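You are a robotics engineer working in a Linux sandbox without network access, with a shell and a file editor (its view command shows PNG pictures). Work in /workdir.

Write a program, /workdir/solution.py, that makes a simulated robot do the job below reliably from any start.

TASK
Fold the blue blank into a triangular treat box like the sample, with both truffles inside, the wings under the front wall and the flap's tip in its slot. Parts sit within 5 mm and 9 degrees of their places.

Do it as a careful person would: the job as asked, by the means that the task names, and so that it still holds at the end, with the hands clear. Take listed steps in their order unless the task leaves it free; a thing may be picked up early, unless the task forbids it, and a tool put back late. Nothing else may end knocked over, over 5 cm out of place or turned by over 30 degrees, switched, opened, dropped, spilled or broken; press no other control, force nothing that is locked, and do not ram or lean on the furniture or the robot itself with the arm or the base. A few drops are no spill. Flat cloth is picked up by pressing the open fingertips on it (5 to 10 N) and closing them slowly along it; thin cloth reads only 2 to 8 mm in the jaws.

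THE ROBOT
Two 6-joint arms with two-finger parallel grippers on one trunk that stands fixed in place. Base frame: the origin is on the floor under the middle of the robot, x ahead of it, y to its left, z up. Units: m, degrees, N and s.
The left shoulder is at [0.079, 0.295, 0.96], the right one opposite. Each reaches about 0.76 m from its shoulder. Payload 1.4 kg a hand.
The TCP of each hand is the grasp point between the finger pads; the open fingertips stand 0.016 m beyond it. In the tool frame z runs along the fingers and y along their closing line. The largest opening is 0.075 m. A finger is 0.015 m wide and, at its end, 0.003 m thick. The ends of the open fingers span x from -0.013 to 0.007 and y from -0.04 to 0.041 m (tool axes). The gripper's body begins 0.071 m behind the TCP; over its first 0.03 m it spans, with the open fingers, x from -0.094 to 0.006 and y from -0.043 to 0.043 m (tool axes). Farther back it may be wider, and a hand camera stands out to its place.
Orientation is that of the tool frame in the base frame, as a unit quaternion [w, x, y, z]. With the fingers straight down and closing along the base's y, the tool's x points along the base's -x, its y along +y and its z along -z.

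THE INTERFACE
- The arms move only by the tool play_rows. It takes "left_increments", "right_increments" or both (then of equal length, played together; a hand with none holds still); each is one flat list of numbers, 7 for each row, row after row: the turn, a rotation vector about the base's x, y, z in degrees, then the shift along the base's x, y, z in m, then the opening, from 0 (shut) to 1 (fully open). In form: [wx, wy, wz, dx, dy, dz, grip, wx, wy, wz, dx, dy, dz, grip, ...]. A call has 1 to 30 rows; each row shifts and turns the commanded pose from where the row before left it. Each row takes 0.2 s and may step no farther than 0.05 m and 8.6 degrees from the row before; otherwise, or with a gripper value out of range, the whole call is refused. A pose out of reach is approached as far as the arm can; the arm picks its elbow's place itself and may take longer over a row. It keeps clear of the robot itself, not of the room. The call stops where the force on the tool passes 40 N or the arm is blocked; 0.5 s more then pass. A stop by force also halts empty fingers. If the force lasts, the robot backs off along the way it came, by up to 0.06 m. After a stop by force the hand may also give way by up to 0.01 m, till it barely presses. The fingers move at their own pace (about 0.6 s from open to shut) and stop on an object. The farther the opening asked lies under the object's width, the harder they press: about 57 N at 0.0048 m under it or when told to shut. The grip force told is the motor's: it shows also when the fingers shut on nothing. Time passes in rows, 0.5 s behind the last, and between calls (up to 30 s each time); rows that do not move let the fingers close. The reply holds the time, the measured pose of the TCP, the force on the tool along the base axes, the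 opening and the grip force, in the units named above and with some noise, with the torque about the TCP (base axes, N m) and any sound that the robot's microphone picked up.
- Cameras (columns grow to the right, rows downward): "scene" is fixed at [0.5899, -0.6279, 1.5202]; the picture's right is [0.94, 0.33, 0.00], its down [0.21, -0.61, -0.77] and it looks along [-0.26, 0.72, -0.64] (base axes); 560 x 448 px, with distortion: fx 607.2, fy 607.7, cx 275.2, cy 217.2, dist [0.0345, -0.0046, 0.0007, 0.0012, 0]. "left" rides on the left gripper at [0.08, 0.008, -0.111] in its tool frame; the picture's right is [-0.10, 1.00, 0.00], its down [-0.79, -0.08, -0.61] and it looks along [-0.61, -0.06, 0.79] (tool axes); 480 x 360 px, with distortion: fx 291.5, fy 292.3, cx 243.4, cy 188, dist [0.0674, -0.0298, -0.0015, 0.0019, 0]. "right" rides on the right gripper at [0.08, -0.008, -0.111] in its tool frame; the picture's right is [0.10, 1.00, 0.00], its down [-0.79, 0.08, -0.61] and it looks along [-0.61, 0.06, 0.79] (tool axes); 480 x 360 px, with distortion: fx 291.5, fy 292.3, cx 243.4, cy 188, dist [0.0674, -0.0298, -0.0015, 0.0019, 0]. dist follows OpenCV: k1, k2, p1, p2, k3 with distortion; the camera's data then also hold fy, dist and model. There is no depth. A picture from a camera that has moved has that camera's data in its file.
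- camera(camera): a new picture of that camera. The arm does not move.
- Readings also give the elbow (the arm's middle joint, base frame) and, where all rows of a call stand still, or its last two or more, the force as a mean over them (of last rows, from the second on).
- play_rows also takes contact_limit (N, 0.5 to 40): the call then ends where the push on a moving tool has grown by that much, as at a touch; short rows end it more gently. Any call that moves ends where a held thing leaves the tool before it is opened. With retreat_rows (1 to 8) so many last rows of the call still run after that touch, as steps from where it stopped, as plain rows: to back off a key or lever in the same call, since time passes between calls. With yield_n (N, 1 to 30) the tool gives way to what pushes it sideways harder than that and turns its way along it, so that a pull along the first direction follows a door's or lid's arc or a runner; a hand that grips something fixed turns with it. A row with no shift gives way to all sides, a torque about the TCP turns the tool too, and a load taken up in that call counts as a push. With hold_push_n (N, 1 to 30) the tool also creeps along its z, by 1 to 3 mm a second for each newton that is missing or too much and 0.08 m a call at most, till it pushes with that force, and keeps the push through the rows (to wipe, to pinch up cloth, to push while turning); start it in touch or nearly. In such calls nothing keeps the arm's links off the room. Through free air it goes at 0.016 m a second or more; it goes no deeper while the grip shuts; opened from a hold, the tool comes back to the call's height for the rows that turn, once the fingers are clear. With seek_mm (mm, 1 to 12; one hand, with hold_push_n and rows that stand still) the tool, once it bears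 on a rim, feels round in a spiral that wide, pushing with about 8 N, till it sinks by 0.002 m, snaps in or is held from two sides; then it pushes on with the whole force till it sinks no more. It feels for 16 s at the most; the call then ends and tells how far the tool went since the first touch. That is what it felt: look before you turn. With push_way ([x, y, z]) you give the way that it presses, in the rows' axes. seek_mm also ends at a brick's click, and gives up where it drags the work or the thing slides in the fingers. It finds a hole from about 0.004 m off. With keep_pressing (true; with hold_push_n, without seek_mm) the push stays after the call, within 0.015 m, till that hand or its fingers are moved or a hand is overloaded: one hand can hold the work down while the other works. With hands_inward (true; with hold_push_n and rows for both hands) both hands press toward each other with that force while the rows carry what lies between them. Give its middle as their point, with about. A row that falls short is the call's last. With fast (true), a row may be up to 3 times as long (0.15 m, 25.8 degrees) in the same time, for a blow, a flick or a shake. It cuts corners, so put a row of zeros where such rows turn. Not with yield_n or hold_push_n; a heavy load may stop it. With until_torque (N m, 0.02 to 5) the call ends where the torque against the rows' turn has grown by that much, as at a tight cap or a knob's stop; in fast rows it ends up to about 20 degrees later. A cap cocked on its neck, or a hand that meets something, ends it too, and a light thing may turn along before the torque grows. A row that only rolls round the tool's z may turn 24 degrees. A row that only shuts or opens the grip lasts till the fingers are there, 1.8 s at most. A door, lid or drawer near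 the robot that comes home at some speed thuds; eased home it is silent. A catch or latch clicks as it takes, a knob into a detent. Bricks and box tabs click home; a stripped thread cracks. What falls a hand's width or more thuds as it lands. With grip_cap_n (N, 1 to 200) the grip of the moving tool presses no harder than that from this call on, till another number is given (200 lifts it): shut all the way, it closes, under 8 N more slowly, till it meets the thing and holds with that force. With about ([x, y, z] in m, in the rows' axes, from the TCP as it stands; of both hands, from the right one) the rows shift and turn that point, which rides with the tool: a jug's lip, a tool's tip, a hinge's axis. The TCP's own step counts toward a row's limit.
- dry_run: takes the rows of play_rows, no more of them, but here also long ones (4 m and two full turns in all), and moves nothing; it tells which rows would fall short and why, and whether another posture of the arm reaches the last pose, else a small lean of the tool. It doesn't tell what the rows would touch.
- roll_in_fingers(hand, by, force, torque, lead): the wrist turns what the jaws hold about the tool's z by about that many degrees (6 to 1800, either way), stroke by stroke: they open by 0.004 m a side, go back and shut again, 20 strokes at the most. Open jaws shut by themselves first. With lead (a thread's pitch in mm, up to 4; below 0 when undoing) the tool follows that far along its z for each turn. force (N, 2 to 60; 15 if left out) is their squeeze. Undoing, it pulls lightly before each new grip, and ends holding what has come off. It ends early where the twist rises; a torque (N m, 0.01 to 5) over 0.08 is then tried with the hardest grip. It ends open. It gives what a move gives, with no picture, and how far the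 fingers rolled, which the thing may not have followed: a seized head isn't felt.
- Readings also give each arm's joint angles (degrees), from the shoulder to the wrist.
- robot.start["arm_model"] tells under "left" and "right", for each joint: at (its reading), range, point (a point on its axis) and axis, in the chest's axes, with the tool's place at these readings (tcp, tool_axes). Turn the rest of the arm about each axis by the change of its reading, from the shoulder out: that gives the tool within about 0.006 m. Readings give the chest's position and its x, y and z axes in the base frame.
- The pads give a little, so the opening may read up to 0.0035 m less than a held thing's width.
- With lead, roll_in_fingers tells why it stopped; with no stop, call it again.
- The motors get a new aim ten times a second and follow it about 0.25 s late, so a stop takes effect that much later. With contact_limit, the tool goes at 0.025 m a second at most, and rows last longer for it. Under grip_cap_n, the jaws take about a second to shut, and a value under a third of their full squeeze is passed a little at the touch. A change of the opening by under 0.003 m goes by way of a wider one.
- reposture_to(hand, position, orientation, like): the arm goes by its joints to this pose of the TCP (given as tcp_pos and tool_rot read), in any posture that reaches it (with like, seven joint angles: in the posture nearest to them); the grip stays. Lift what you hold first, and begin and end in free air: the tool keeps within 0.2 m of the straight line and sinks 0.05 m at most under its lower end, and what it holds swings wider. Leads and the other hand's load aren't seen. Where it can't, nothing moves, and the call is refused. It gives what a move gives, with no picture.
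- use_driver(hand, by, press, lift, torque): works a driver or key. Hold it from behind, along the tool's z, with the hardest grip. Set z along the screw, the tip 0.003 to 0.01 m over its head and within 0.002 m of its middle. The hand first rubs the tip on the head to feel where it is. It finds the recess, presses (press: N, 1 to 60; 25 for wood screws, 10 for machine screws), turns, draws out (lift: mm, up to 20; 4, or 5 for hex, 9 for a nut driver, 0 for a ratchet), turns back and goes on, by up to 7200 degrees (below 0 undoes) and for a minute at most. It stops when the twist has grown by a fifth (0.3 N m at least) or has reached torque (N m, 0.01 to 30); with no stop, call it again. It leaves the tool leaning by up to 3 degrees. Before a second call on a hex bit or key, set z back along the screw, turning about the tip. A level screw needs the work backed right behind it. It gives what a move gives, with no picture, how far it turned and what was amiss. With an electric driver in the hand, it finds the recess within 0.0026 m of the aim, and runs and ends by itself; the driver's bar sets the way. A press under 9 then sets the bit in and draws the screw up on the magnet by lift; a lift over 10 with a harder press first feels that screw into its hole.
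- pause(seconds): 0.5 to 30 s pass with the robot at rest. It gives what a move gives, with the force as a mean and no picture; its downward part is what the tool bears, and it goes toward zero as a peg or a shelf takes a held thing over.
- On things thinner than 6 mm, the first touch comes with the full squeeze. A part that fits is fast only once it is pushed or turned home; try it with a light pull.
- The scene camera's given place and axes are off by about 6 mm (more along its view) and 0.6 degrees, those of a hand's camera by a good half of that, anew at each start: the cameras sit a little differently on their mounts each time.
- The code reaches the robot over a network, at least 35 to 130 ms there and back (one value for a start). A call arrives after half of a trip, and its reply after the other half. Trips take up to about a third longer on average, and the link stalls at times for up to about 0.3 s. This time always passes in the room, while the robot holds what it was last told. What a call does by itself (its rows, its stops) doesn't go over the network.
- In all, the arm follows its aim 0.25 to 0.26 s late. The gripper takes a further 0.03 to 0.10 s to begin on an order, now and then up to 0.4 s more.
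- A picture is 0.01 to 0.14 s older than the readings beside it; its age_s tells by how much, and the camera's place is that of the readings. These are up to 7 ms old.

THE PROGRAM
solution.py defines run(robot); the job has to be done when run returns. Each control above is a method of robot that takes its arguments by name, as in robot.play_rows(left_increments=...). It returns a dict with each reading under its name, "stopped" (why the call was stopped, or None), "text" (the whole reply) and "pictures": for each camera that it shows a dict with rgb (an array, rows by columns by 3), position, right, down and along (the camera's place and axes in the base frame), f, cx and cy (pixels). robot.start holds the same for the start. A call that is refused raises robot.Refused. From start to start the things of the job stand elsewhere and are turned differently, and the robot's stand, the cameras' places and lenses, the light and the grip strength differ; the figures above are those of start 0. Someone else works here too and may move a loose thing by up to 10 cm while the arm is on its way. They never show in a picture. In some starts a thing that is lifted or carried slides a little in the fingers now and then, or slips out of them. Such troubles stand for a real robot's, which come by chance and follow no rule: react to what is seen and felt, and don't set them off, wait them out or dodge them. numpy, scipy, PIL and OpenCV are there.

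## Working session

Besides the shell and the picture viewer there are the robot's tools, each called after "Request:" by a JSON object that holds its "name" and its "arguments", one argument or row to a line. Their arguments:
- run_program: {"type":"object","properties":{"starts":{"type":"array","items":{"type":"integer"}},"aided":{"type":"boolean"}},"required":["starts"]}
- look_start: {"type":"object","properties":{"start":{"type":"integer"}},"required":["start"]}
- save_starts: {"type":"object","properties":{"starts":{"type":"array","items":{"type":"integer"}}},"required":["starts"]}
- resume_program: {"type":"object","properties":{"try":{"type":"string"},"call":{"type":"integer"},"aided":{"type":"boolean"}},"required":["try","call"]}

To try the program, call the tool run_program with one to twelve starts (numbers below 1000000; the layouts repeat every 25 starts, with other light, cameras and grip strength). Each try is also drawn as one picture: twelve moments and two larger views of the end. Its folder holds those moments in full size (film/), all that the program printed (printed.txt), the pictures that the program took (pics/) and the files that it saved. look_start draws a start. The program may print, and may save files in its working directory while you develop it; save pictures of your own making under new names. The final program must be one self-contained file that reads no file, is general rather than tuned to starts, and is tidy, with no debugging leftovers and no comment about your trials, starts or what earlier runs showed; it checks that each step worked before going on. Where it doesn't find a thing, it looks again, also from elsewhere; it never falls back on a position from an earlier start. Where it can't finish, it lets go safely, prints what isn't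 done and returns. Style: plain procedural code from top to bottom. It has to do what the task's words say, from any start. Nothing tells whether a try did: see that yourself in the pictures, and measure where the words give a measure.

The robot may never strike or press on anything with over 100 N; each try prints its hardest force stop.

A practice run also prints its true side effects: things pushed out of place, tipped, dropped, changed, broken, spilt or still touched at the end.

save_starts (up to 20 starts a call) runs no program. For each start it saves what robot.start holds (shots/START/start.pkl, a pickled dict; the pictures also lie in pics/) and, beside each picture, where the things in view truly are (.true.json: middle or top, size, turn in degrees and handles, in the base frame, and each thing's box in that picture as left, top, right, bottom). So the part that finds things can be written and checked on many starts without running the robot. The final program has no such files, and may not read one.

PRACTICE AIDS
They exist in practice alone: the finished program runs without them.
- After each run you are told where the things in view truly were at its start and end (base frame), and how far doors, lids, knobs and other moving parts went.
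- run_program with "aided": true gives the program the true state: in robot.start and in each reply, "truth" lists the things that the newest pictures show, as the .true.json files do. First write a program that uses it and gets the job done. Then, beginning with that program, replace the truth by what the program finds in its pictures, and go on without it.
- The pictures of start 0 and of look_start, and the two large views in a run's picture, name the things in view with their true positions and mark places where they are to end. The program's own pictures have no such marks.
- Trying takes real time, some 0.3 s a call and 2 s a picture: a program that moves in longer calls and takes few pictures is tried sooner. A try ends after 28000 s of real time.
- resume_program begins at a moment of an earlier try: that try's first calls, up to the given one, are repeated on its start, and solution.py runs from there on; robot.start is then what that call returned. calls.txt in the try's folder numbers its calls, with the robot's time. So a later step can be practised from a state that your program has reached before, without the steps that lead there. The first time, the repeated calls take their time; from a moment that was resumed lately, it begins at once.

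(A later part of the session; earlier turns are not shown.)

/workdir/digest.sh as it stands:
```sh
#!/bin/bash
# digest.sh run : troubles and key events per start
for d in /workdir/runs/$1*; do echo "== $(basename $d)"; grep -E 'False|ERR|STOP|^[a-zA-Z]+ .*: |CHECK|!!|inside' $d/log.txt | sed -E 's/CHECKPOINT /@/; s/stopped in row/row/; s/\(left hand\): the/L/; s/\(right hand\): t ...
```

```bash
cd /workdir && ls && wc p2/* && cat final.py && cat sum.sh
```

```text
__pycache__
a.png
an1.py
an2.py
an3.py
an4.py
an5.py
an6.py
an7.py
an8.py
b.png
ba.py
cmp.py
digest.sh
doe.py
e1.py
e1.txt
e10.py
e11.py
e12.py
e13.py
e14.py
e15.py
e16.py
e17.py
e18.py
e19.py
e2.py
e2.txt
e20.py
e21.py
e22.py
e23.py
e24.py
e25.py
e26.py
e27.py
e28.py
e3.py
e30.py
e31.py
e32.py
e33.py
e34.py
e35.py
e4.py
e40.py
e41.py
e5.py
ev_p2_bak14_kick.pkl
ev_p2_bak14_plain.pkl
ev_p2_kick.pkl
ev_p2_plain.pkl
ev_p2b_kick.pkl
ev_p2b_plain.pkl
ev_v1_kick.pkl
ev_v1_plain.pkl
evalfit.py
evalfit2.py
final.py
final_v1.py
forces.txt
g_070_start0.png
g_070_start1.png
g_070_start2.png
g_070_start4.png
gb.py
gb2.py
gb3.py
geo.py
jerr.py
kin.py
lib_dev.py
lifts.py
m0.png
m1.txt
m12.png
m18.png
m2.txt
m6.png
mk.sh
mk2.sh
mock.py
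mock2.py
mock3.py
moved.py
obs.pkl
opts.py
out.sh
p2
p2_bak10
p2_bak11
p2_bak12
p2_bak13
p2_bak14
p2_bak15
p2_bak16
p2_bak8
p2_bak9
parts
pic.py
pics
probe.py
rect.py
relook.py
rp.py
runs
s1.py
s433.pkl
shots
show.py
solution.py
start0
sub.py
sum.sh
t1.py
t10.py
t11.py
t12.py
t13.py
t2.py
t20.py
t21.py
t22.py
t3.py
t4.py
t5.py
t6.py
t7.py
t8.py
t9.py
three.py
tips.py
top.py
tri.py
  181   865  6407 p2/a_geom.py
  196  1437 10984 p2/b_vis.py
  439  2544 20617 p2/c_ctl.py
  157   947  7394 p2/d_fill.py
  383  2585 19252 p2/d_fold.py
  178  1231  9584 p2/d_shut.py
  238   972  8673 p2/e_job.py
  100   843  6668 p2/z_dev.py
 1872 11424 89579 total
import re
text = '\n\n'.join(open('/workdir/p2/%s.py' % n).read() for n in 'a_geom b_vis c_ctl d_fold d_shut d_fill e_job'.split())
lines = [l for l in text.split('\n') if not re.match(r"\s+(st\(|checkpoint\(|state\['fits'\]|print\('   )", l)]
text = re.sub(r'\n{4,}', '\n\n\n', '\n'.join(l.rstrip() for l in lines)).rstrip() + '\n'
open('/workdir/solution.py', 'w').write(text)
#!/bin/bash
./digest.sh $1 | grep -v '^L[lr] ' | grep -v -E '^ inside|heard: click|^The box is shut|^@' | sed -E 's/ @.*//'; for d in runs/$1_*; do echo "$(basename $d) F$(grep -c False $d/log.txt) W$(grep -c 'around 1[45][0-9] [0-9]' $d/log.txt) P$(grep -c holds $d/log.txt) C$(grep -c 'click' $d/log.txt) $(grep CHECKP $d/log.txt | awk '{printf "%s ", $3}') $(grep '^   inside' $d/log.txt | tail -1 | sed 's/array//g; s/ //g')"; done
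```

```bash
cd /workdir && cat p2/b_vis.py
```

```text
# ---------------------------------------------------------------- pictures


def camera_pose(picture):
    axes = np.c_[picture['right'], picture['down'], picture['along']]
    return frame(nearest_rotation(axes), np.array(picture['position']) * 1000)


def project(picture, camera, points):
    local = apply(inv(camera), points)
    x, y = np.moveaxis(local[..., :2] / np.maximum(local[..., 2:], 1), -1, 0)
    k1, k2, p1, p2, _ = picture['dist']
    r2 = np.minimum(x * x + y * y, 2.0)
    radial = 1 + k1 * r2 + k2 * r2 * r2
    return np.stack([picture['f'] * (x * radial + 2 * p1 * x * y + p2 * (r2 + 2 * x * x)) + picture['cx'],
                     picture['fy'] * (y * radial + p1 * (r2 + 2 * y * y) + 2 * p2 * x * y) + picture['cy']], -1)


def rays(picture, camera, pixels):
    K = np.array([[picture['f'], 0, picture['cx']], [0, picture['fy'], picture['cy']], [0, 0, 1]])
    flat = cv2.undistortPoints(np.asarray(pixels, float).reshape(-1, 1, 2), K, np.array(picture['dist']))[:, 0]
    return np.c_[flat, np.ones(len(flat))] @ camera[:3, :3].T


def sample(image, pixels):
    """Image values at the pixels; NaN outside."""
    if not pixels.size:
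        return np.zeros(pixels.shape[:-1])
    grid = pixels.astype(np.float32).reshape(len(pixels), -1, 2)
    values = cv2.remap(image, grid[..., 0], grid[..., 1], cv2.INTER_LINEAR,
                       borderMode=cv2.BORDER_CONSTANT, borderValue=np.nan)
    return values.reshape(pixels.shape[:-1])


def blueness(picture):
    """How much bluer than red each pixel is; NaN on the dark robot."""
    rgb = picture['rgb'].astype(np.float32)
    blue = (rgb[..., 2] - rgb[..., 0]) / (rgb.sum(2) + 30)
    smooth = cv2.GaussianBlur(rgb, (0, 0), 0.8)
    dark = ((smooth.max(2) < 95) & (np.ptp(smooth, axis=2) < 22)).astype(np.uint8)
    dark = cv2.dilate(cv2.morphologyEx(dark, cv2.MORPH_OPEN, np.ones((3, 3), np.uint8)), np.ones((5, 5), np.uint8))
    blue[dark > 0] = np.nan
    return blue


def sharpness(picture):
    """How much faster the colour changes at each pixel than in its surroundings, as a share of itself."""
    light = np.log(cv2.GaussianBlur(picture['rgb'].astype(np.float32), (0, 0), 1) + 20)
    slope = np.sqrt(np.square(np.gradient(light, axis=(0, 1))).sum(0).mean(2))
    return slope - cv2.blur(cv2.erode(slope, np.ones((9, 9), np.uint8)), (9, 9))


def first_hit(frames, origin, directions):
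    """For each ray the first panel it meets (-1: none) and how blue that face is."""
    depth, panel, level = np.full(len(directions), np.inf), np.full(len(directions), -1), np.zeros(len(directions))
    for k, n in enumerate(NAMES):
        o, d = apply(inv(frames[n]), origin), directions @ frames[n][:3, :3]
        t = (CARD / 2 - o[2]) / (d[:, 2] + 1e-12)
        corner = OUTLINE[n][:, :2]
        side = np.roll(corner, -1, 0) - corner
        offset = (o[:2] + t[:, None] * d[:, :2])[:, None] - corner
        hit = (side[:, 0] * offset[..., 1] >= side[:, 1] * offset[..., 0]).all(1) & (t > 0) & (t < depth)
        depth[hit], panel[hit], level[hit] = t[hit], k, 0.5 if o[2] < 0 and n in PATTERNED else 1
    return panel, level


def rim_points(frames, chosen=slice(None), ahead=0):
    """The edge points in the room, shifted along their edges by ahead."""
    T = np.array([frames[n] for n in NAMES])[RIM_OWNER[chosen]]
    return np.einsum('nij,nj->ni', T[:, :3, :3], RIM[chosen] + ahead * RIM_ALONG[chosen]) + T[:, :3, 3]


def expected_edges(picture, camera, frames):
    """Rim points that should show: index, pixel, normal toward the less blue side, step in blueness (0: blue on blue)."""
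    points = rim_points(frames)
    pixels = project(picture, camera, points)
    along = project(picture, camera, rim_points(frames, ahead=0.5)) - pixels
    normal = np.c_[along[:, 1], -along[:, 0]] / (np.linalg.norm(along, axis=1)[:, None] + 1e-9)
    probes = np.concatenate([pixels + k * normal for k in (-3.5, -1, 1, 3.5)])
    panel, level = (v.reshape(4, -1) for v in first_hit(frames, camera[:3, 3], rays(picture, camera, probes)))
    step = level[1] - level[2]
    good = ((panel[1] == RIM_OWNER) | (panel[2] == RIM_OWNER)) & (level[0] == level[1]) & (level[2] == level[3])
    faces = np.array([frames[n][:3, 2] for n in NAMES])
    angled = np.abs((faces[panel[1]] * faces[panel[2]]).sum(1)) < 0.8
    shaded = (level.min(0) == 1) & (panel[0] == panel[1]) & (panel[2] == panel[3]) & angled
    good &= ((step != 0) | shaded & (points[:, 2] > TABLE + 4)) & (apply(inv(camera), points)[:, 2] > 30)
    good &= ((pixels > 4) & (pixels < np.array(picture['rgb'].shape[1::-1]) - 5)).all(1)
    index = np.nonzero(good)[0]
    return index, pixels[index], normal[index] * np.where(step[index, None] < 0, -1, 1), np.abs(step[index])


def find_steps(blue, pixels, normal, step, reach):
    """How far along its normal each expected step lies; NaN where there is none."""
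    offsets = np.arange(-reach - 3, reach + 3.01, 0.5)
    line = pixels[:, None] + offsets[:, None] * normal[:, None]
    profile = sum(sample(blue, line + k * normal[:, None, ::-1] * [-1, 1]) for k in (-1, 0, 1)) / 3
    windows = np.lib.stride_tricks.sliding_window_view(profile, 13, axis=1)
    drop = np.nan_to_num(windows[..., :6].mean(2) - windows[..., 7:].mean(2), nan=-1)
    best = (drop * (1 - 0.3 * (offsets[6:-6] / reach) ** 2)).argmax(1)
    window, drop = windows[np.arange(len(best)), best], drop[np.arange(len(best)), best]
    high, low = window[:, :2].mean(1), window[:, -2:].mean(1)
    fine = (((window - low[:, None]) / (high - low + 1e-9)[:, None]).sum(1) - 6.5) / 2
    found = (drop > 0.06 * step) & (best > 0) & (best < len(offsets) - 13) & (np.abs(fine) < 2)
    return np.where(found, offsets[best + 6] + fine, np.nan)


def find_lines(sharp, pixels, normal, reach):
    """How far along its normal each expected change of shade lies; NaN where there is none."""
    offsets = np.arange(-reach - 2.5, reach + 2.51, 0.5)
    profile = np.nan_to_num(sample(sharp, pixels[:, None] + offsets[:, None] * normal[:, None]))
    windows = np.lib.stride_tricks.sliding_window_view(profile, 11, axis=1)
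    best = (windows.mean(2) * (1 - 0.3 * (offsets[5:-5] / reach) ** 2)).argmax(1)
    window = windows[np.arange(len(best)), best]
    fine = window ** 2 @ np.linspace(-2.5, 2.5, 11) / ((window ** 2).sum(1) + 1e-9)
    return np.where((window.max(1) > 0.016) & (np.abs(fine) < 1), offsets[best + 5] + fine, np.nan)


def step_support(blurred, pixels, normal, reach):
    """How well a blurred picture supports each expected step, from -1 to 1."""
    drop = sample(blurred, pixels - reach * normal) - sample(blurred, pixels + reach * normal)
    return np.clip(drop / 0.12, -1, 1)


def cover(picture, tint, camera, frames):
    """How many blue cells of the picture the blank covers, less those where its blue faces would lie on something else."""
    rows, columns = (v.ravel() for v in np.mgrid[4:tint.shape[0]:8, 4:tint.shape[1]:8])
    level = first_hit(frames, camera[:3, 3], rays(picture, camera, np.c_[columns, rows]))[1]
    seen = np.nan_to_num(tint[rows, columns])
    return seen[level == 1].sum() + np.maximum(seen[level == 0.5], 0).sum()


def fingertip_pixel(picture, guess):
    """The end of the dark finger that points up the picture near guess, or None."""
    zoom, left, top = 6, int(guess[0]) - 32, int(guess[1]) - 28
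    grey = picture['rgb'][top:top + 64, left:left + 64].astype(np.float32).mean(2)
    dark, bright = np.percentile(grey[-10:], 8), np.median(grey[:30])
    if bright - dark < 50:
        return None
    mask = cv2.resize(grey, None, fx=zoom, fy=zoom, interpolation=cv2.INTER_CUBIC) < (dark + bright) / 2
    labels = cv2.connectedComponents(cv2.morphologyEx(mask.astype(np.uint8), cv2.MORPH_OPEN, np.ones((11, 11), np.uint8)))[1]
    mask = labels == np.bincount(labels[-1], minlength=2)[1:].argmax() + 1
    width = mask.sum(1)
    end = np.argmax(width >= 3 * zoom)
    if not (zoom <= end <= 54 * zoom and 4 * zoom < width[end + 2 * zoom] < 10 * zoom):
        return None
    column = np.nonzero(mask[end + zoom:end + 2 * zoom])[1].mean()
    return np.array([left + (column + 0.5) / zoom - 0.5, top + end / zoom - 0.5])


def flat_candidates(picture, camera):
    """Places (x, y, yaw) where a flat blank fits the picture, the best first, each with its score."""
    cell, corner, half = 3, np.array([130, -330]), 60
    x, y = np.meshgrid(corner[0] + cell * np.arange(250), corner[1] + cell * np.arange(290))
    plan = sample(blueness(picture), project(picture, camera, np.stack([x, y, np.full(x.shape, TABLE)], -1)))
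    plan = np.nan_to_num(np.clip((plan - np.nanmedian(plan) - 0.09) * 30, -1, 1))
    found = []
    for yaw in range(-180, 180, 4):
        shape = np.zeros((2 * half + 1, 2 * half + 1), np.uint8)
        for outline in OUTLINE.values():
            cv2.fillPoly(shape, [np.round(apply(turn_z(yaw), outline)[:, :2] / cell + half).astype(np.int32)], 1)
        border = cv2.dilate(shape, np.ones((9, 9), np.uint8)) - shape
        scores = cv2.matchTemplate(plan, (shape / shape.sum() - border / border.sum()).astype(np.float32) / 2, cv2.TM_CCORR)
        row, column = np.unravel_index(scores.argmax(), scores.shape)
        found.append((float(scores.max()), (*(corner + cell * (np.array([column, row]) + half)), yaw)))
    return sorted(found, reverse=True)




def gold_balls(picture, camera, height):
    """Middles of the gold things that would be as big as a truffle at this height over the table."""
    rgb = cv2.GaussianBlur(picture['rgb'].astype(np.float32), (0, 0), 0.7)
    gold = (rgb[..., 1] - rgb[..., 2]) / (rgb.sum(2) + 30)
    mask = cv2.morphologyEx((gold > 0.11).astype(np.uint8), cv2.MORPH_CLOSE, np.ones((3, 3), np.uint8))
    cv2.drawContours(mask, cv2.findContours(mask, cv2.RETR_EXTERNAL, cv2.CHAIN_APPROX_NONE)[0], -1, 1, cv2.FILLED)
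    if not len(rows):
        return []
    depth, gold = cv2.distanceTransform(mask, cv2.DIST_L2, 5)[rows, columns], gold[rows, columns]
    directions = rays(picture, camera, np.c_[columns, rows])
    lengths = np.linalg.norm(directions, axis=1)
    directions, solid_angles = directions / lengths[:, None], 1 / (lengths ** 3 * picture['f'] ** 2)
    depth[(directions[:, 2] > -0.4) | (gold < 0.11)] = 0
    balls = []
    while depth.max() > 3:
        seed = near = depth.argmax(keepdims=True)
        for _ in range(6):
            axis = solid_angles[near] @ directions[near]
            middle = camera[:3, 3] + axis * (TABLE + height - camera[2, 3]) / axis[2]
            off = np.linalg.norm(np.cross(directions, middle - camera[:3, 3]), axis=1)
            near = off < 13
        depth[seed] = depth[off < 20] = 0
        areas = solid_angles * np.sum((middle - camera[:3, 3]) ** 2)
        if areas[near].sum() > 260 and areas[~near & (off < 21)].sum() < 190 and np.percentile(gold[near], 75) > 0.16:
            balls += [middle] if all(np.linalg.norm(middle - ball) > 17 for ball in balls) else []
    return balls
```

```bash
cd /workdir && cat p2/e_job.py && cat p2/a_geom.py && ls shots | head -50 && ls runs/096_start135 runs/096_start135/pics | head -40
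```

```text
# ---------------------------------------------------------------- the job


def draw_back(hand):
    """Take a hand off the blank; the right one keeps a truffle that it holds."""
    arm = state[hand]
    arm['aim'] = arm['q']
    if tip_pose(hand)[2, 3] < TABLE + free_height() - 10:
        loaded = hand == 'right' and holds_truffle()
        move(hand, tip_pose(hand), opening=0 if loaded else min(FULL_OPENING, arm['width'] + 10))
        back_off(hand, 50)


def clear_hands(hands):
    """Draw both hands back and park the given ones; what fails is tried again after the other moves."""
    moves = [(draw_back, hand) for hand in HANDS] + [(park, hand) for hand in hands]
    for action, hand in moves:
        try:
            action(hand)
        except (Trouble, state['robot'].Refused):
            if len(moves) < 10:
                moves.append((action, hand))


def insist(what, missing, step, tries=6, allowed=0, review=survey):
    """Repeat a step until the pictures show nothing missing; toward the last try a little is allowed."""
    state['to do'] = what
    for attempt in range(tries):
        if missing() <= allowed * attempt / tries:
            return
        try:
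            step()
            review()
            state['slack'] = 1
        except Trouble as trouble:
            print('%s: %s' % (what, trouble))
            state['slack'] = 0.4
            clear_hands(['left'] if review is count_truffles else ['right'])
            may_have_moved(30, 15)
            may_have_bent(*set(FOLDS) - {'tip'})
            review()
    if missing() > allowed:
        raise Trouble('it did not work in %d tries' % tries)


def get_bearings(hand):
    """Look at the blank from several sides, which tells how far this arm's readings are off."""
    survey(hand)
    for lean in (22, -22) if hand == 'left' else (15, -12):
        travel(hand, view_of(hand, blank()['base'][:3, 3], free_height() - 20, lean))
        look(hand)


def find_blank():
    """Find the blank with the scene camera and the left hand's, and choose the places to work on it."""
    state['to do'] = 'looking for the blank'
    grip('left', 0)
    calibrate_camera('right')
    state['left']['empty squeeze'] = state['left']['squeeze']
    calibrate_camera('left')
    for _ in range(3):
        picture = state['robot'].camera(camera='scene')['pictures']['scene']
        state['estimate'][PLACE] = flat_candidates(picture, camera_pose(picture))[0][1]
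        try:
            get_bearings('left')
        except Trouble:
            park('left')
            continue
        x, y, _ = state['estimate'][PLACE]
        shoulder = state['left']['point'][0]
        state['home'] = np.array([min(x, shoulder[0] + np.sqrt(max(0, 495 ** 2 - (y - shoulder[1]) ** 2)), 495), y])
        state['closing place'] = np.array([min(state['home'][0], max(x - 35, 440), 480), y - np.clip(y - 170, 0, 25), -26])
        return
    raise Trouble('it is not to be seen')


def work_place(turn):
    """The blank's first place, its ridge this far turned from the left arm's direction."""
    return np.array([*state['home'], heading('left', state['home'])[0] + turn])


def askew(place):
    """The angle between the blank's ridge and the left arm's direction."""
    return wrap(place[2] - heading('left', place)[0])


def bring_to(place, distance=25, turn=10):
    """Carry the blank until it is this near to a place."""
    for carries in range(4):
        now, slack = state['estimate'][PLACE], state['slack'] + 0.25 * carries
        if np.linalg.norm(now[:2] - place[:2]) < distance * slack and abs(wrap(now[2] - place[2])) < turn * slack:
            return
        carry(place)
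        survey()


def present_ends():
    """Turn the blank until the creases of its ends point along the left arm."""
    def cost(place):
        drift = place[:2] - state['home']
        return (max(0, abs(askew(place) - 82) - 5) + max(0, np.linalg.norm(drift) - 20) / 2
                + max(0, -drift[0] - 10) + max(0, heading('left', place)[1] - 520) / 2)
    highest = max(map(angle_of, ENDS))
    for pushes in range(8):
        if cost(state['estimate'][PLACE]) < (12 if highest < 12 else 25) * state['slack'] ** 2 + 4 * pushes:
            return
        if highest > 60:
            return bring_to(work_place(82))
        push_flat(cost)


def work_on_ends():
    """Fold the lower end one stage further."""
    present_ends()
    name = min(ENDS, key=lambda end: angle_of(end) - 3 * (end == ENDS[0]) + 100 * (angle_of(end) > 89))
    if angle_of(name) < 12:
        lift(name)
    elif angle_of(name) < 55:
        fold(name, (142, 130))
    else:
        scoop(name, 0, 170)


def work_on_wing(name, turn):
    bring_to(work_place(turn))
    fold_wing(name)


def work_on_wall(name):
    bring_to(state['closing place'])
    raise_wall(name)


def work_on_tip():
    """Bend the tip up, crease it flat, and ease it back if it then rests too far over."""
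    bring_to(state['closing place'], 35, 15)
    if angle_of('tip') < 25:
        turn_tip(130, 90, 6)
        inspect_tip(65)
    elif angle_of('tip') < 90:
        scoop('tip', 0, 178)
        inspect_tip(95)
    else:
        square = slope_of('back', 'flap') + 89
        turn_tip(square, square, crease('tip')[2, 3] - TABLE)
        inspect_tip(90)


def straighten(name):
    """Pinch an end that leans outward and set it upright; the right one is first brought within reach."""
    if name == 'right end':
        bring_to(work_place(100), 30, 20)
    carry(state['estimate'][PLACE].copy(), [name])


def work_on_back():
    bring_to(state['closing place'], 20, 8)
    park('left')
    if not state['right']['seen']:
        get_bearings('right')
    sweep_back()
    park('right')


def inspect_box():
    """Look with both hands: the left one's camera shows the long walls best, the right one's the ends."""
    park('right')
    if not is_latched():
        may_have_bent('front', 'back')
    survey('left')
    park('left')
    if is_latched():
        expect_latched()
    may_have_bent(*ENDS, by=20 if is_latched() else 6)
    travel('right', view_of('right', blank()['base'][:3, 3], free_height()), FULL_OPENING)
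    look('right')
    park('right')


def shut_box():
    """Shut the walls and the flap; press the ends in if they lean outward."""
    bring_to(state['closing place'], 90, 36)
    park('left')
    if is_latched() or min(map(angle_of, ENDS)) < 80:
        press_ends()
    else:
        shut_flap(shut_walls())


def fold_box():
    find_blank()
    checkpoint('found')
    insist('folding the ends', lambda: 89 - min(map(angle_of, ENDS)), work_on_ends, 36, 5)
    checkpoint('ends')
    for name, turn in 2 * (('right wing', 143), ('left wing', 35)):  # each shows best while the other is folded
        insist('folding the ' + name, lambda: 74 - angle_of(name), lambda: work_on_wing(name, turn), 6, 12)
    checkpoint('wings')
    insist('raising the back', lambda: 14 - angle_of('back'), lambda: work_on_wall('back'), 6)
    checkpoint('raised')
    insist('bending the tip', lambda: abs(angle_of('tip') - 90) - 4.5, work_on_tip, 10, 4)
    checkpoint('tip')
    insist('raising the front', lambda: 26 - angle_of('front'), lambda: work_on_wall('front'), 6, 10)
    for name in ENDS[::-1]:
        insist('setting the %s upright' % name, lambda: 86 - angle_of(name), lambda: straighten(name), 4, 5)
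    checkpoint('front')
    insist('folding the back', lambda: 42 - angle_of('back'), work_on_back, 6)
    checkpoint('back')
    park('left')
    insist('putting the truffles in', lambda: 2 - len(state['inside']), fill, 8, review=count_truffles)
    checkpoint('filled')
    inspect_box()
    insist('shutting the box', lambda: max(105 - angle_of('back'), 85 - min(map(angle_of, ENDS))), shut_box, 8, 4, inspect_box)


def put_truffle_back():
    """Set a truffle that the right hand still holds down where it was taken from."""
    for _ in range(3):
        if not holds_truffle():
            return
        clear_hands(['left'])
        try:
            travel('right', shift(z=40) @ state['taken from'], 0)
            move('right', state['taken from'], step=10)
            grip('right', TRUFFLE + 10)
        except (Trouble, state['robot'].Refused) as trouble:
            print('putting the truffle back: %s' % trouble)


def run(robot):
    set_up(robot)
    try:
        fold_box()
        print('The box is shut with both truffles inside.')
    except (Trouble, robot.Refused) as trouble:
        print('The box is not shut, and %d of 2 truffles are inside. Stopped while %s: %s.'
              % (len(state['inside']), state['to do'], trouble))
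    put_truffle_back()
    clear_hands(HANDS)
"""Fold the blue blank into a triangular treat box with both truffles inside.

The left hand creases the ends, the wings, the flap's tip and the long walls. The right hand
puts the truffles in. Both then push the walls shut, and the left presses the tip into its slot.

A model of the blank (its place and its crease angles) and of the arms' reading errors is fitted
to the hand cameras' pictures after every step; a step is repeated until the pictures show it done.
"""
import cv2
import numpy as np
from scipy.spatial.transform import Rotation

# ---------------------------------------------------------------- geometry
# Lengths are in mm and angles in degrees, except joint angles (radians).


def rot(vector):
    return cv2.Rodrigues(np.asarray(vector, float))[0]


def rotvec(R):
    return Rotation.from_matrix(R).as_rotvec()


def frame(R=np.eye(3), p=(0, 0, 0)):
    T = np.eye(4)
    T[:3, :3], T[:3, 3] = R, p
    return T


def shift(x=0, y=0, z=0):
    return frame(p=(x, y, z))


def turn_x(angle):
    return frame(rot([np.radians(angle), 0, 0]))


def turn_y(angle):
    return frame(rot([0, np.radians(angle), 0]))


def turn_z(angle):
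    return frame(rot([0, 0, np.radians(angle)]))


def inv(T):
    return frame(T[:3, :3].T, -T[:3, :3].T @ T[:3, 3])


def apply(T, points):
    return np.asarray(points, float) @ T[:3, :3].T + T[:3, 3]


def nearest_rotation(M):
    U, _, V = np.linalg.svd(M)
    return U @ V


def gap(A, B):
    """Shift and rotation vector that lead from pose A to pose B."""
    return np.r_[B[:3, 3] - A[:3, 3], rotvec(B[:3, :3] @ A[:3, :3].T)]


def between(A, B, step, turn):
    """Poses from A (left out) to B, at most step and turn apart."""
    d = gap(A, B)
    n = int(np.ceil(max(1, np.linalg.norm(d[:3]) / step, np.degrees(np.linalg.norm(d[3:])) / turn)))
    return [frame(rot(d[3:] * t) @ A[:3, :3], A[:3, 3] + d[:3] * t) for t in np.arange(1, n + 1) / n]


def sin(angle):
    return np.sin(np.radians(angle))


def cos(angle):
    return np.cos(np.radians(angle))


def wrap(angle):
    return (angle + 180) % 360 - 180


# ---------------------------------------------------------------- the blank
# Its frame: origin in the middle of the base, x along the ridge, y toward the back wall.

TABLE = 750.0
CARD = 1.5
# name: parent, a point on the crease, the way the flat panel points from it, flat outline
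PANELS = {
    'base': (None, (0, 0), 0, [(-50, -35), (50, -35), (50, 35), (-50, 35)]),
    'front': ('base', (0, -35), -90, [(-50, -35), (-50, -103), (50, -103), (50, -35)]),
    'back': ('base', (0, 35), 90, [(50, 35), (50, 107.2), (-50, 107.2), (-50, 35)]),
    'flap': ('back', (0, 107.2), 90, [(50, 107.2), (9.05, 151.35), (-9.05, 151.35), (-50, 107.2)]),
    'tip': ('flap', (0, 151.35), 90, [(9.05, 151.35), (5.9, 160.5), (-5.9, 160.5), (-9.05, 151.35)]),
    'right end': ('base', (50, 0), 0, [(50, -33.4), (108.4, 0), (50, 33.4)]),
    'left end': ('base', (-50, 0), 180, [(-50, 33.4), (-108.4, 0), (-50, -33.4)]),
    'right wing': ('right end', (79.3, -16.65), -60, [(55.5, -30.4), (68.8, -47.6), (103, -27.9), (103.15, -2.9)]),
    'left wing': ('left end', (-79.3, -16.65), -120, [(-103.15, -2.9), (-103, -27.9), (-68.8, -47.6), (-55.5, -30.4)]),
}
NAMES = list(PANELS)
FOLDS = NAMES[1:]
ENDS = ('left end', 'right end')
PATTERNED = ('front', 'flap')
CREASE = {n: shift(*point, CARD / 2) @ turn_z(way) for n, (_, point, way, _) in PANELS.items()}
OUTLINE = {n: np.c_[v[3], np.full(len(v[3]), CARD / 2)] for n, v in PANELS.items()}


def panel_frames(place, angles):
    """For each panel the transform from the flat blank to the room."""
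    frames = {'base': shift(place[0], place[1], TABLE) @ turn_z(place[2])}
    for n, angle in zip(FOLDS, angles):
        frames[n] = frames[PANELS[n][0]] @ CREASE[n] @ turn_y(-angle) @ inv(CREASE[n])
    return frames


def rest_angle(deepest):
    """Where a crease springs back to from its deepest fold."""
    return max(0.0, 0.61 * (deepest - 18))


def rim_samples():
    """Points along the panels' edges, with each one's panel and its edge's direction."""
    owner, points, along = [], [], []
    for k, n in enumerate(NAMES):
        for a, b in zip(OUTLINE[n], np.roll(OUTLINE[n], -1, 0)):
            length = np.linalg.norm(b - a)
            for s in np.linspace(2.5, length - 2.5, int(length / (1.5 if n == 'tip' else 3.5))):
                owner.append(k)
                along.append((b - a) / length)
                points.append(a + s * along[-1])
    return np.array(owner), np.array(points), np.array(along)


RIM_OWNER, RIM, RIM_ALONG = rim_samples()


# ---------------------------------------------------------------- arm model

JOINTS = [0, 1, 3, 4, 5, 6]
TIP = shift(4, 0, 15)
DOWN = frame(np.diag([-1.0, 1, -1]))


def make_arm(start, hand):
    model, chest = start['arm_model'][hand], np.array(start['chest position'])
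    axes = np.array(model['axis'])[JOINTS]
    side = 1 if hand == 'left' else -1
    camera_axes = [[-0.0975 * side, -0.7871, -0.609], [0.9952, -0.077 * side, -0.0597 * side], [0, -0.612, 0.7908]]
    return dict(zero=np.radians(model['at'])[JOINTS], range=np.radians(model['range'])[JOINTS],
                axis=axes / np.linalg.norm(axes, axis=1)[:, None], point=(np.array(model['point'])[JOINTS] + chest) * 1000,
                tool=frame(nearest_rotation(np.array(model['tool_axes']).T), (np.array(model['tcp']) + chest) * 1000) @ TIP,
                mount_read=inv(TIP) @ frame(nearest_rotation(camera_axes), (80, 8 * side, -111)))


def forward(arm, q, jacobian=False):
    """Pose of the point between the fingertips."""
    T, axes, points = np.eye(4), [], []
    for axis, point, angle in zip(arm['axis'], arm['point'], q - arm['zero']):
        axes.append(T[:3, :3] @ axis)
        points.append(apply(T, point))
        R = rot(axis * angle)
        T = T @ frame(R, point - R @ point)
    T = T @ arm['tool']
    if jacobian:
        return T, np.vstack([np.cross(axes, T[:3, 3] - points).T, np.transpose(axes)])
    return T


def inverse(arm, pose, q):
    weight = np.array([1e-3] * 3 + [1] * 3)
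    for _ in range(30):
        T, J = forward(arm, q, True)
        error, J = gap(T, pose) * weight, J * weight[:, None]
        if np.abs(error).max() < 1e-6:
            break
        step = np.linalg.solve(J.T @ J + 1e-6 * np.eye(6), J.T @ error)
        q = q + step * min(1, 0.4 / np.abs(step).max())
    return q


0
1
10
102
107
11
12
13
14
15
16
17
18
19
2
20
21
22
23
24
25
26
27
28
29
3
30
31
32
33
34
35
36
37
38
39
4
5
6
7
8
9
runs/096_start135:
calls.txt
ck_back.pkl
ck_ends.pkl
ck_filled.pkl
ck_found.pkl
ck_front.pkl
ck_raised.pkl
ck_tip.pkl
ck_wings.pkl
film
film.png
fit_016.jpg
fit_020.jpg
fit_028.jpg
fit_030.jpg
fit_032.jpg
fit_034.jpg
fit_037.jpg
fit_039.jpg
fit_052.jpg
fit_054.jpg
fit_057.jpg
fit_059.jpg
fit_073.jpg
fit_075.jpg
fit_089.jpg
fit_091.jpg
fit_104.jpg
fit_106.jpg
fit_118.jpg
fit_120.jpg
fit_122.jpg
fit_136.jpg
fit_138.jpg
fit_140.jpg
fit_152.jpg
fit_154.jpg
fit_156.jpg
fit_168.jpg
```

```bash
cd /workdir && cat p2/c_ctl.py
```

```text
# ---------------------------------------------------------------- moving the arms

HANDS = ('left', 'right')
FULL_OPENING = 75.0
SQUEEZE = {'left': 200, 'right': 1.5}  # N; the right hand handles the soft truffles
FRICTION = np.radians([0.38, 1.3, 0.68, 0.95, 0.8, 0.72])  # how far a moving joint trails its command
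FREE_AIR = 20  # N; the joints' friction alone reads less
STIFFNESS = np.array([80, 80, 80, 10, 10, 10]) * 1000.0  # N mm per radian
# corners of the gripper's body and camera, from the fingertips
BULK = [(x, y, z) for y in (-43, 43) for x, z in ((-98, -86), (2, -86), (-98, -130))] + [(96, -30, -120), (96, 30, -120)]

# The estimate: both arms' joint errors, the blank's place and its crease angles.
ERRORS = {'left': slice(0, 6), 'right': slice(6, 12)}
PLACE = slice(12, 15)
ANGLES = slice(15, 23)
SLOT_OF = {n: 15 + k for k, n in enumerate(FOLDS)}

state = {}  # the robot, both arms and what is known of the blank


class Trouble(Exception):
    """A step did not work."""


class Slipped(Trouble):
    """The jaws lost their hold."""


def read_arm(reply, hand):
    """Take over a reply's readings."""
    arm = state[hand]
    w, x, y, z = reply[hand + '_tool_rot']
    pose = frame(Rotation.from_quat([x, y, z, w]).as_matrix(), np.array(reply[hand + '_tcp_pos']) * 1000) @ TIP
    arm['q'] = inverse(arm, pose, np.radians(reply[hand + '_joint angles'])[JOINTS])
    arm['width'], arm['squeeze'] = reply[hand + '_width'] * 1000, reply[hand + '_gripper_force']
    arm['force'], arm['torque'] = np.linalg.norm(reply[hand + '_ft_force']), np.array(reply[hand + '_torque'])


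def set_up(robot):
    """Each arm has q (its joints as read), aim (where they should be) and command (the aim and its lead)."""
    state.update(robot=robot, estimate=np.zeros(23), sounds='', doubt={}, slack=1, inside=[],
                 covariance=np.diag(np.array([1, 1.5, 1.5, 3, 3, 3] * 2 + [15, 15, 3] + [0.3] * 8) ** 2))
    for hand in HANDS:
        arm = state[hand] = make_arm(robot.start, hand)
        read_arm(robot.start, hand)
        arm.update(command=arm['q'], aim=arm['q'], way=np.zeros(6), sag=np.zeros(6), press=0,
                   opening=FULL_OPENING, seen=False, midblue=0.015)


def errors(hand):
    return np.radians(state['estimate'][ERRORS[hand]])


def tip_pose(hand, key='q'):
    """Where the fingertips truly are, or are aimed."""
    return forward(state[hand], state[hand][key] + errors(hand))


def joints_for(hand, pose, near):
    return inverse(state[hand], pose, near + errors(hand)) - errors(hand)


def heading(hand, point):
    """Direction and distance from the arm's shoulder to a point."""
    x, y = (point[:2] - state[hand]['point'][0][:2])
    return np.degrees(np.arctan2(y, x)), np.hypot(x, y)


def joint_room(arm, q):
    """Degrees to spare to the nearest joint limit; twice as many are wanted to a stretched elbow."""
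    return min(np.degrees(np.r_[q - arm['range'][:, 0], arm['range'][:, 1] - q]).min(), np.degrees(q[2]) / 2 - 11)


def reaches(hand, q, pose):
    return np.abs(gap(forward(state[hand], q + errors(hand)), pose)).max() < 0.05


def leeway(hand, poses):
    """The least room, in degrees to a joint limit or mm of the gripper's body to the table, along the poses."""
    arm, room = state[hand], np.inf
    way, _ = heading(hand, poses[0][:3, 3])
    q = np.radians([way, 40, 70, 70, 90, 0])
    for pose in between(forward(arm, q), poses[0], 200, 30)[:-1]:
        q = joints_for(hand, pose, q)
    for pose in poses:
        q = joints_for(hand, pose, q)
        if not reaches(hand, q, pose):
            return -90
        room = min(room, joint_room(arm, q), apply(pose, BULK)[:, 2].min() - TABLE - 5)
    return room


def choose(hand, poses_for, options, what):
    """The first option whose poses leave the arm good room, else the roomiest."""
    best, most = None, 4
    for option in options:
        room = leeway(hand, poses_for(option))
        if room >= 10:
            return option
        if room > most:
            best, most = option, room
    if best is None:
        raise Trouble('%s is out of reach' % what)
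    return best


def play(rows_of, still=2, cap=None):
    """Send each hand its rows (joint command, opening), then some rows that stand still."""
    numbers = {hand: [] for hand in rows_of}
    for k in range(max(map(len, rows_of.values())) + still):
        steps = {}
        for hand, rows in rows_of.items():
            arm = state[hand]
            before = forward(arm, arm['command']) @ inv(TIP)
            arm['command'], arm['opening'] = rows[min(k, len(rows) - 1)]
            d = gap(before, forward(arm, arm['command']) @ inv(TIP))
            steps[hand] = np.r_[np.degrees(d[3:]), d[:3] / 1000]
        parts = 1 + int(max(max(np.linalg.norm(s[:3]) / 8.4, np.linalg.norm(s[3:]) / 0.048) for s in steps.values()))
        for hand, s in steps.items():
            numbers[hand] += [[*(s / parts), np.clip(state[hand]['opening'] / FULL_OPENING, 0, 1)]] * parts
    count = len(numbers[hand])
    for chunk in np.array_split(np.arange(count), -(-count // 30)):
        increments = {hand + '_increments': np.array(rows)[chunk].ravel().tolist() for hand, rows in numbers.items()}
        reply = state['robot'].play_rows(**increments, grip_cap_n=cap or max(SQUEEZE[hand] for hand in rows_of))
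        for hand in HANDS:
            read_arm(reply, hand)
        state['sounds'] += reply['text'] if 'click' in reply['text'] else ''
        stop = reply['stopped'] or 'out of reach' in reply['text'] and max(map(off_aim, rows_of)) > 12 and 'short of its aim'
        if stop:
            for hand in rows_of:
                state[hand].update(command=state[hand]['q'], aim=state[hand]['q'], press=0)
            raise (Slipped if 'held thing' in stop else Trouble)('the arm was ' + stop)


def plan(hand, poses, opening=None, press=0, push=(0, 0, 0), step=20, turn=5):
    """Rows through the poses, leading the joints by their friction, a downward press and any other push (N).

    A press is taken off before the hand moves, and put on gently at the first pose."""
    arm, rows = state[hand], []

    def add(width):
        force = np.add(push, (0, 0, -arm['press']))
        lead = arm['sag'] + FRICTION * arm['way'] + force @ forward(arm, arm['aim'], True)[1][:3] / STIFFNESS
        rows.append((arm['aim'] + lead, width))

    openings = np.broadcast_to(arm['opening'] if opening is None else opening, len(poses))
    previous = arm['q']
    if press < arm['press']:
        arm['press'] = press
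        add(arm['opening'])
    for pose, width in zip(poses, openings):
        for point in between(tip_pose(hand, 'aim'), pose, step, turn):
            q = joints_for(hand, point, arm['aim'])
            if not reaches(hand, q, point) or joint_room(arm, q) < min(1, joint_room(arm, arm['q']) - 1):
                arm['aim'] = arm['q']
                raise Trouble('a pose is out of the %s arm\'s reach' % hand)
            arm['way'] = np.clip(arm['way'] + (q - previous) / np.radians(0.12), -1, 1)
            arm['aim'] = previous = q
            add(width)
        while arm['press'] < press:
            arm['press'] = min(press, arm['press'] + np.clip(arm['press'], 2, 6))
            add(width)
    return rows


def move(hand, *poses, still=2, cap=None, **how):
    play({hand: plan(hand, list(poses), **how)}, still, cap)


def note_sag(hand):
    """At rest in free air: what the joints trail their command by, beyond their friction."""
    arm = state[hand]
    lag = arm['command'] - arm['q']
    if arm['force'] < FREE_AIR:
        kept = np.clip(arm['sag'], lag - FRICTION, lag + FRICTION)
        arm['sag'] = np.where(np.abs(arm['way']) == 1, lag - arm['way'] * FRICTION, kept)


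def off_aim(hand):
    return np.linalg.norm(gap(tip_pose(hand), tip_pose(hand, 'aim'))[:3])


def settle(hand, tolerance=0.8):
    """Work the joints up to their aim, in free air."""
    arm = state[hand]
    for _ in range(4):
        note_sag(hand)
        if off_aim(hand) < tolerance or arm['force'] > FREE_AIR:
            return
        missing, levers = arm['aim'] - arm['q'], np.linalg.norm(forward(arm, arm['q'], True)[1][:3], axis=0)
        way = np.sign(missing) * (np.abs(missing) * levers > tolerance / 3)
        lead = arm['sag'] + FRICTION * way * np.where(way == arm['way'], 1, 0.8)
        arm['way'] = way
        play({hand: [(np.where(way, arm['aim'], arm['q']) + lead, arm['opening'])]})


def regardless(action):
    """Do something in which the jaws may well lose their hold, which stops the robot."""
    for _ in range(3):
        try:
            return action()
        except Slipped:
            continue


def grip(hand, opening, still=3, cap=None):
    play({hand: [(state[hand]['command'], opening)]}, still, cap)


def eased(hand, pose):
    """The pose, its fingers tilted away from the shoulder as far as the arm's reach needs."""
    spot = shift(*pose[:3, 3]) @ turn_z(heading(hand, pose[:3, 3])[0])
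    tilts = [spot @ turn_y(-tilt) @ inv(spot) @ pose for tilt in range(0, 61, 4)]
    return choose(hand, lambda tilted: [tilted], tilts, 'a pose')


def travel(hand, pose, opening=None, height=None):
    """Go to a pose by way of the free air over the blank."""
    arm, rows, height = state[hand], [], height or free_height()
    for k, stop in enumerate((tip_pose(hand, 'aim'), pose)):
        above = eased(hand, shift(z=max(0, TABLE + height - stop[2, 3])) @ stop)
        q = arm['aim']
        for point in between(tip_pose(hand, 'aim'), above, 100, 20):
            q = joints_for(hand, eased(hand, point) if k else point, q)
        stops = np.linspace(arm['aim'], q, 2 + int(np.degrees(np.abs(q - arm['aim']).max()) / 7))[1:]
        poses = [forward(arm, joints + errors(hand)) for joints in stops]
        dips = [k * (TABLE + height - point[2, 3]) for point in poses]
        poses = [eased(hand, shift(z=dip) @ point) if dip > 3 else point for point, dip in zip(poses, dips)]
        rows += plan(hand, poses, opening if k else None, step=45, turn=8)
    play({hand: rows + plan(hand, [pose], opening, step=25, turn=7)})


def upright(hand, point, tilt):
    """A pose at the point, the fingers tilted away from the shoulder."""
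    return shift(*point) @ turn_z(heading(hand, np.array(point))[0]) @ turn_y(-tilt) @ DOWN


def park(hand):
    travel(hand, upright(hand, (340, 400 if hand == 'left' else -400, TABLE + 190), 0))


# ---------------------------------------------------------------- keeping track of the blank


def blank():
    return panel_frames(state['estimate'][PLACE], state['estimate'][ANGLES])


def angle_of(name):
    return state['estimate'][SLOT_OF[name]]


def height_of(name):
    """How high a panel reaches over the table."""
    return apply(blank()[name], OUTLINE[name])[:, 2].max() - TABLE


def free_height():
    return max(90, max(map(height_of, NAMES)) + 30)


def crease(name):
    """Frame on a crease: x along the parent's plane toward the panel, y along the crease, z off the inner face."""
    return blank()[PANELS[name][0]] @ CREASE[name]


def expect(name, angle, spread):
    """Note the angle that a crease should have now, and how unsure that is."""
    k = SLOT_OF[name]
    state['estimate'][k] = angle
    state['covariance'][k, :] = state['covariance'][:, k] = 0
    state['covariance'][k, k] = 0.3 ** 2
    state['doubt'][name] = spread


def may_have_moved(distance, turn):
    """Widen the next picture's search for the blank's place."""
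    state['doubt']['place'] = np.maximum(state['doubt'].get('place', 0), (distance, turn))


def may_have_bent(*names, by=6):
    """Have the next picture searched for these creases' angles."""
    state['doubt'].update({name: max(by, state['doubt'].get(name, 0)) for name in names})


def is_latched():
    """Only the tip in its slot keeps the back this far over."""
    return angle_of('back') > 105


def expect_latched():
    for name in ('front', 'back', 'flap', 'tip', 'left wing', 'right wing'):
        expect(name, 120 if name in ('front', 'back', 'flap') else 90, 2)


def camera_place(arm, picture):
    """Where the camera sits on the hand, going by the fully open fingertips in its picture; None if they do not show."""
    ends = np.array([[2, -39.3, 0], [2, 39.3, 0]])
    pixels = [fingertip_pixel(picture, guess) for guess in project(picture, arm['mount_read'], ends)]
    if pixels[0] is None or pixels[1] is None:
        return None
    d = rays(picture, arm['mount_read'], pixels)
    depth = np.linalg.lstsq(np.c_[-d[0], d[1]], ends[1] - ends[0], rcond=None)[0]
    place = ends.mean(0) - depth @ d / 2
    return place if np.linalg.norm(place - arm['mount_read'][:3, 3]) < 20 else None


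def calibrate_camera(hand):
    """Take pictures over several spots until two agree on the camera's place, and park the hand."""
    arm, places = state[hand], []
    for x, y in ((440, 320), (340, 400), (440, 420), (470, 240), (380, 260), (300, 330), (500, 340), (400, 480)):
        travel(hand, eased(hand, upright(hand, (x, y if hand == 'left' else -y, TABLE + 190), 0)), FULL_OPENING)
        place = camera_place(arm, state['robot'].camera(camera=hand)['pictures'][hand])
        if place is None:
            continue
        for other in places:
            if np.linalg.norm(place - other) < 1.2:
                arm['mount'] = frame(arm['mount_read'][:3, :3], (place + other) / 2)
                return park(hand)
        places.append(place)
    raise Trouble('the %s camera does not show the fingertips' % hand)


def search(picture, blue, sharp, view, estimate, doubt):
    """Scan the doubtful place and angles for the best match with the picture."""
    known = np.isfinite(blue).astype(np.float32)
    blurred = cv2.GaussianBlur(np.nan_to_num(blue), (0, 0), 2) / (cv2.GaussianBlur(known, (0, 0), 2) + 1e-6)
    blurred[known == 0] = np.nan
    lines = np.clip((cv2.dilate(sharp, np.ones((5, 5), np.uint8)) - 0.01) * 60, 0, 1) + 0 * blue
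    estimate = estimate.copy()
    distance, turn = doubt['place']
    cell = max(2.5, distance / 12)
    grid = np.stack(np.meshgrid(*[np.arange(-distance, distance + 0.1, cell)] * 2), -1).reshape(-1, 2)
    trials = []
    for yaw in np.linspace(-turn, turn, 1 + 2 * int(np.ceil(turn / 2.5))):
        camera, frames = view(estimate + np.eye(23)[14] * yaw)
        index, _, normal, step = expected_edges(picture, camera, frames)
        if step.any():
            shifted = rim_points(frames, index[step > 0]) + np.c_[grid, np.zeros(len(grid))][:, None]
            pixels = project(picture, camera, shifted)
            scores = np.nansum(step_support(blurred, pixels, normal[step > 0], 2 + cell), -1)
            trials.append((scores.max(), *grid[scores.argmax()], yaw))
    if trials:
        estimate[PLACE] += max(trials)[1:]
    for name in FOLDS:
        if doubt[name] > 4:
            trials, now = [], estimate[SLOT_OF[name]]
            for change in np.arange(-3, max(110, now + 20), 6 if name == 'tip' else 3) - now:
                _, pixels, normal, step = expected_edges(picture, *view(estimate + np.eye(23)[SLOT_OF[name]] * change))
                support = np.where(step == 1, step_support(blurred, pixels, normal, 3), sample(lines, pixels))
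                crowd = np.maximum(0, 1 - np.linalg.norm(pixels - pixels[:, None], axis=2) / 7).sum(1)
                score = np.nansum((support - 0.35) / crowd * np.where(step == 0.5, 0.4, 1))
                trials.append((score - 2.5 * np.log1p((change / doubt[name]) ** 2), change))
            estimate[SLOT_OF[name]] += max(trials)[1]
    return estimate


def fit_picture(hand, picture, doubt):
    """The estimate and covariance that fit the picture, and per panel how many plain edge points match and show."""
    arm, blue, sharp, prior = state[hand], blueness(picture), sharpness(picture), state['estimate']
    q = inverse(arm, camera_pose(picture) @ inv(arm['mount_read']), arm['q'])
    drift = np.zeros(23)
    drift[ERRORS[hand]] = np.array([0.15, 0.15, 0.15, 0.6, 0.4, 0.3]) * doubt.get('arm', 1)
    drift[PLACE] = np.array(doubt['place'])[[0, 0, 1]] / 2 if 'place' in doubt else 0.2
    drift[ANGLES] = [doubt.get(n, 0.5) for n in FOLDS]
    information = np.linalg.inv(state['covariance'] + np.diag(drift ** 2))

    def view(x):
        return forward(arm, q + np.radians(x[ERRORS[hand]])) @ arm['mount'], panel_frames(x[PLACE], x[ANGLES])

    def across(x):
        camera, frames = view(x)
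        return (project(picture, camera, rim_points(frames, index[found])) * normal[found]).sum(1)

    def seen_from_camera(x):
        camera, frames = view(x)
        return (inv(camera) @ frames['base'])[:3, 3]

    J = np.stack([seen_from_camera(prior + d) - seen_from_camera(prior) for d in np.eye(23) * 0.01], 1) / 0.01
    blur = np.sqrt(np.trace(J @ state['covariance'] @ J.T)) + 2 * (doubt.get('arm', 1) - 1)
    scan = np.maximum(doubt.get('place', 0), np.clip((2 * blur, blur / 2), (2.5, 1), (45, 10)))
    unsure = np.hypot(np.sqrt(np.diag(state['covariance'])), drift)[ANGLES]
    x = search(picture, blue, sharp, view, prior, dict(zip(FOLDS, unsure), place=scan))
    prior = np.r_[prior[:ANGLES.start], x[ANGLES]]
    for reach in (20, 14, 9, 6, 4, 3, 3)[2 if blur < 4 and scan[0] < 40 else 0:]:
        index, pixels, normal, step = expected_edges(picture, *view(x))
        if len(index) < 20:
            return None
        offset = np.where(step > 0, find_steps(blue, pixels, normal, step, reach),
                          find_lines(sharp, pixels, normal, min(reach, 6)))
        offset[np.isnan(sample(blue, pixels))] = np.nan
        found = np.isfinite(offset)
        if found.sum() < 20:
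            return None
        here = across(x)
        J = np.stack([across(x + d) - here for d in np.eye(23) * 0.01], 1) / 0.01
        change = np.zeros(23)
        for _ in range(5):
            miss = offset[found] - J @ change
            weight = np.maximum(step[found], 0.5) ** 2 / (1 + (miss * 4 / reach) ** 2) / (reach / 1.5) ** 2
            change = np.linalg.solve(information + (J.T * weight) @ J,
                                     (J.T * weight) @ offset[found] + information @ (prior - x))
        x = x + change
    plain = (step == 1) & np.isfinite(sample(blue, pixels + 4 * normal) + sample(blue, pixels - 4 * normal))
    matched = np.bincount(RIM_OWNER[index[found][plain[found] & (np.abs(miss) < 1.5)]], minlength=len(NAMES))
    shown = np.bincount(RIM_OWNER[index[plain]], minlength=len(NAMES))
    state['fits'] = state.get('fits', []) + [dict(x=x, view=view(x), picture=picture, blur=blur, pixels=pixels, found=found, miss=miss, matched=matched, shown=shown)]
    evidence = step[found][np.abs(miss) < 1.5].sum()
    worth = (2 * matched - shown).sum() + cover(picture, np.clip((blue - arm['midblue']) * 20, -1, 1), *view(x)) / 2
    return dict(estimate=x, covariance=np.linalg.inv(information + (J.T * weight) @ J), matched=matched, shown=shown,
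                evidence=evidence, worth=worth, midblue=np.median(sample(blue, pixels[plain])) if plain.any() else 0)


def look(hand):
    """Fit the blank to a new picture of the hand's camera and update the estimate; False if it does not fit.

    If the fit is poor, others are tried in which more has changed than expected; they must do clearly better."""
    arm, fits = state[hand], []
    note_sag(hand)
    picture = arm['picture'] = state['robot'].camera(camera=hand)['pictures'][hand]
    wider = {**state['doubt'], 'arm': 4, 'place': np.maximum(state['doubt'].get('place', 0), (45, 12))}
    for handicap, doubt in ((0, state['doubt']), (10, wider)):
        fit = fit_picture(hand, picture, doubt)
        if fit is None:
            continue
        astray = [n for n, matched, shown in zip(FOLDS, fit['matched'][1:], fit['shown'][1:]) if shown > 2 * matched + 3]
        parents = {PANELS[n][0]: 12 for n in astray if n != 'tip'}
        again = astray and fit_picture(hand, picture, {**doubt, **parents, **dict.fromkeys(astray, 25)})
        least = 25 if np.max(doubt.get('place', 0)) < 50 else 70
        fits += [(each['worth'] - handicap - extra, each) for extra, each in ((0, fit), (6, again))
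                 if each and each['evidence'] >= least and each['matched'].sum() >= 0.75 * each['shown'].sum()]
        if fit['evidence'] >= least and fit['matched'].sum() >= 0.9 * fit['shown'].sum():
            break
    if not fits:
        return False
    fit = max(fits, key=lambda pair: pair[0])[1]
    state.update(estimate=fit['estimate'], covariance=fit['covariance'], doubt={})
    arm.update(seen=True, midblue=0.7 * arm['midblue'] + 0.3 * fit['midblue'])
    return True
```

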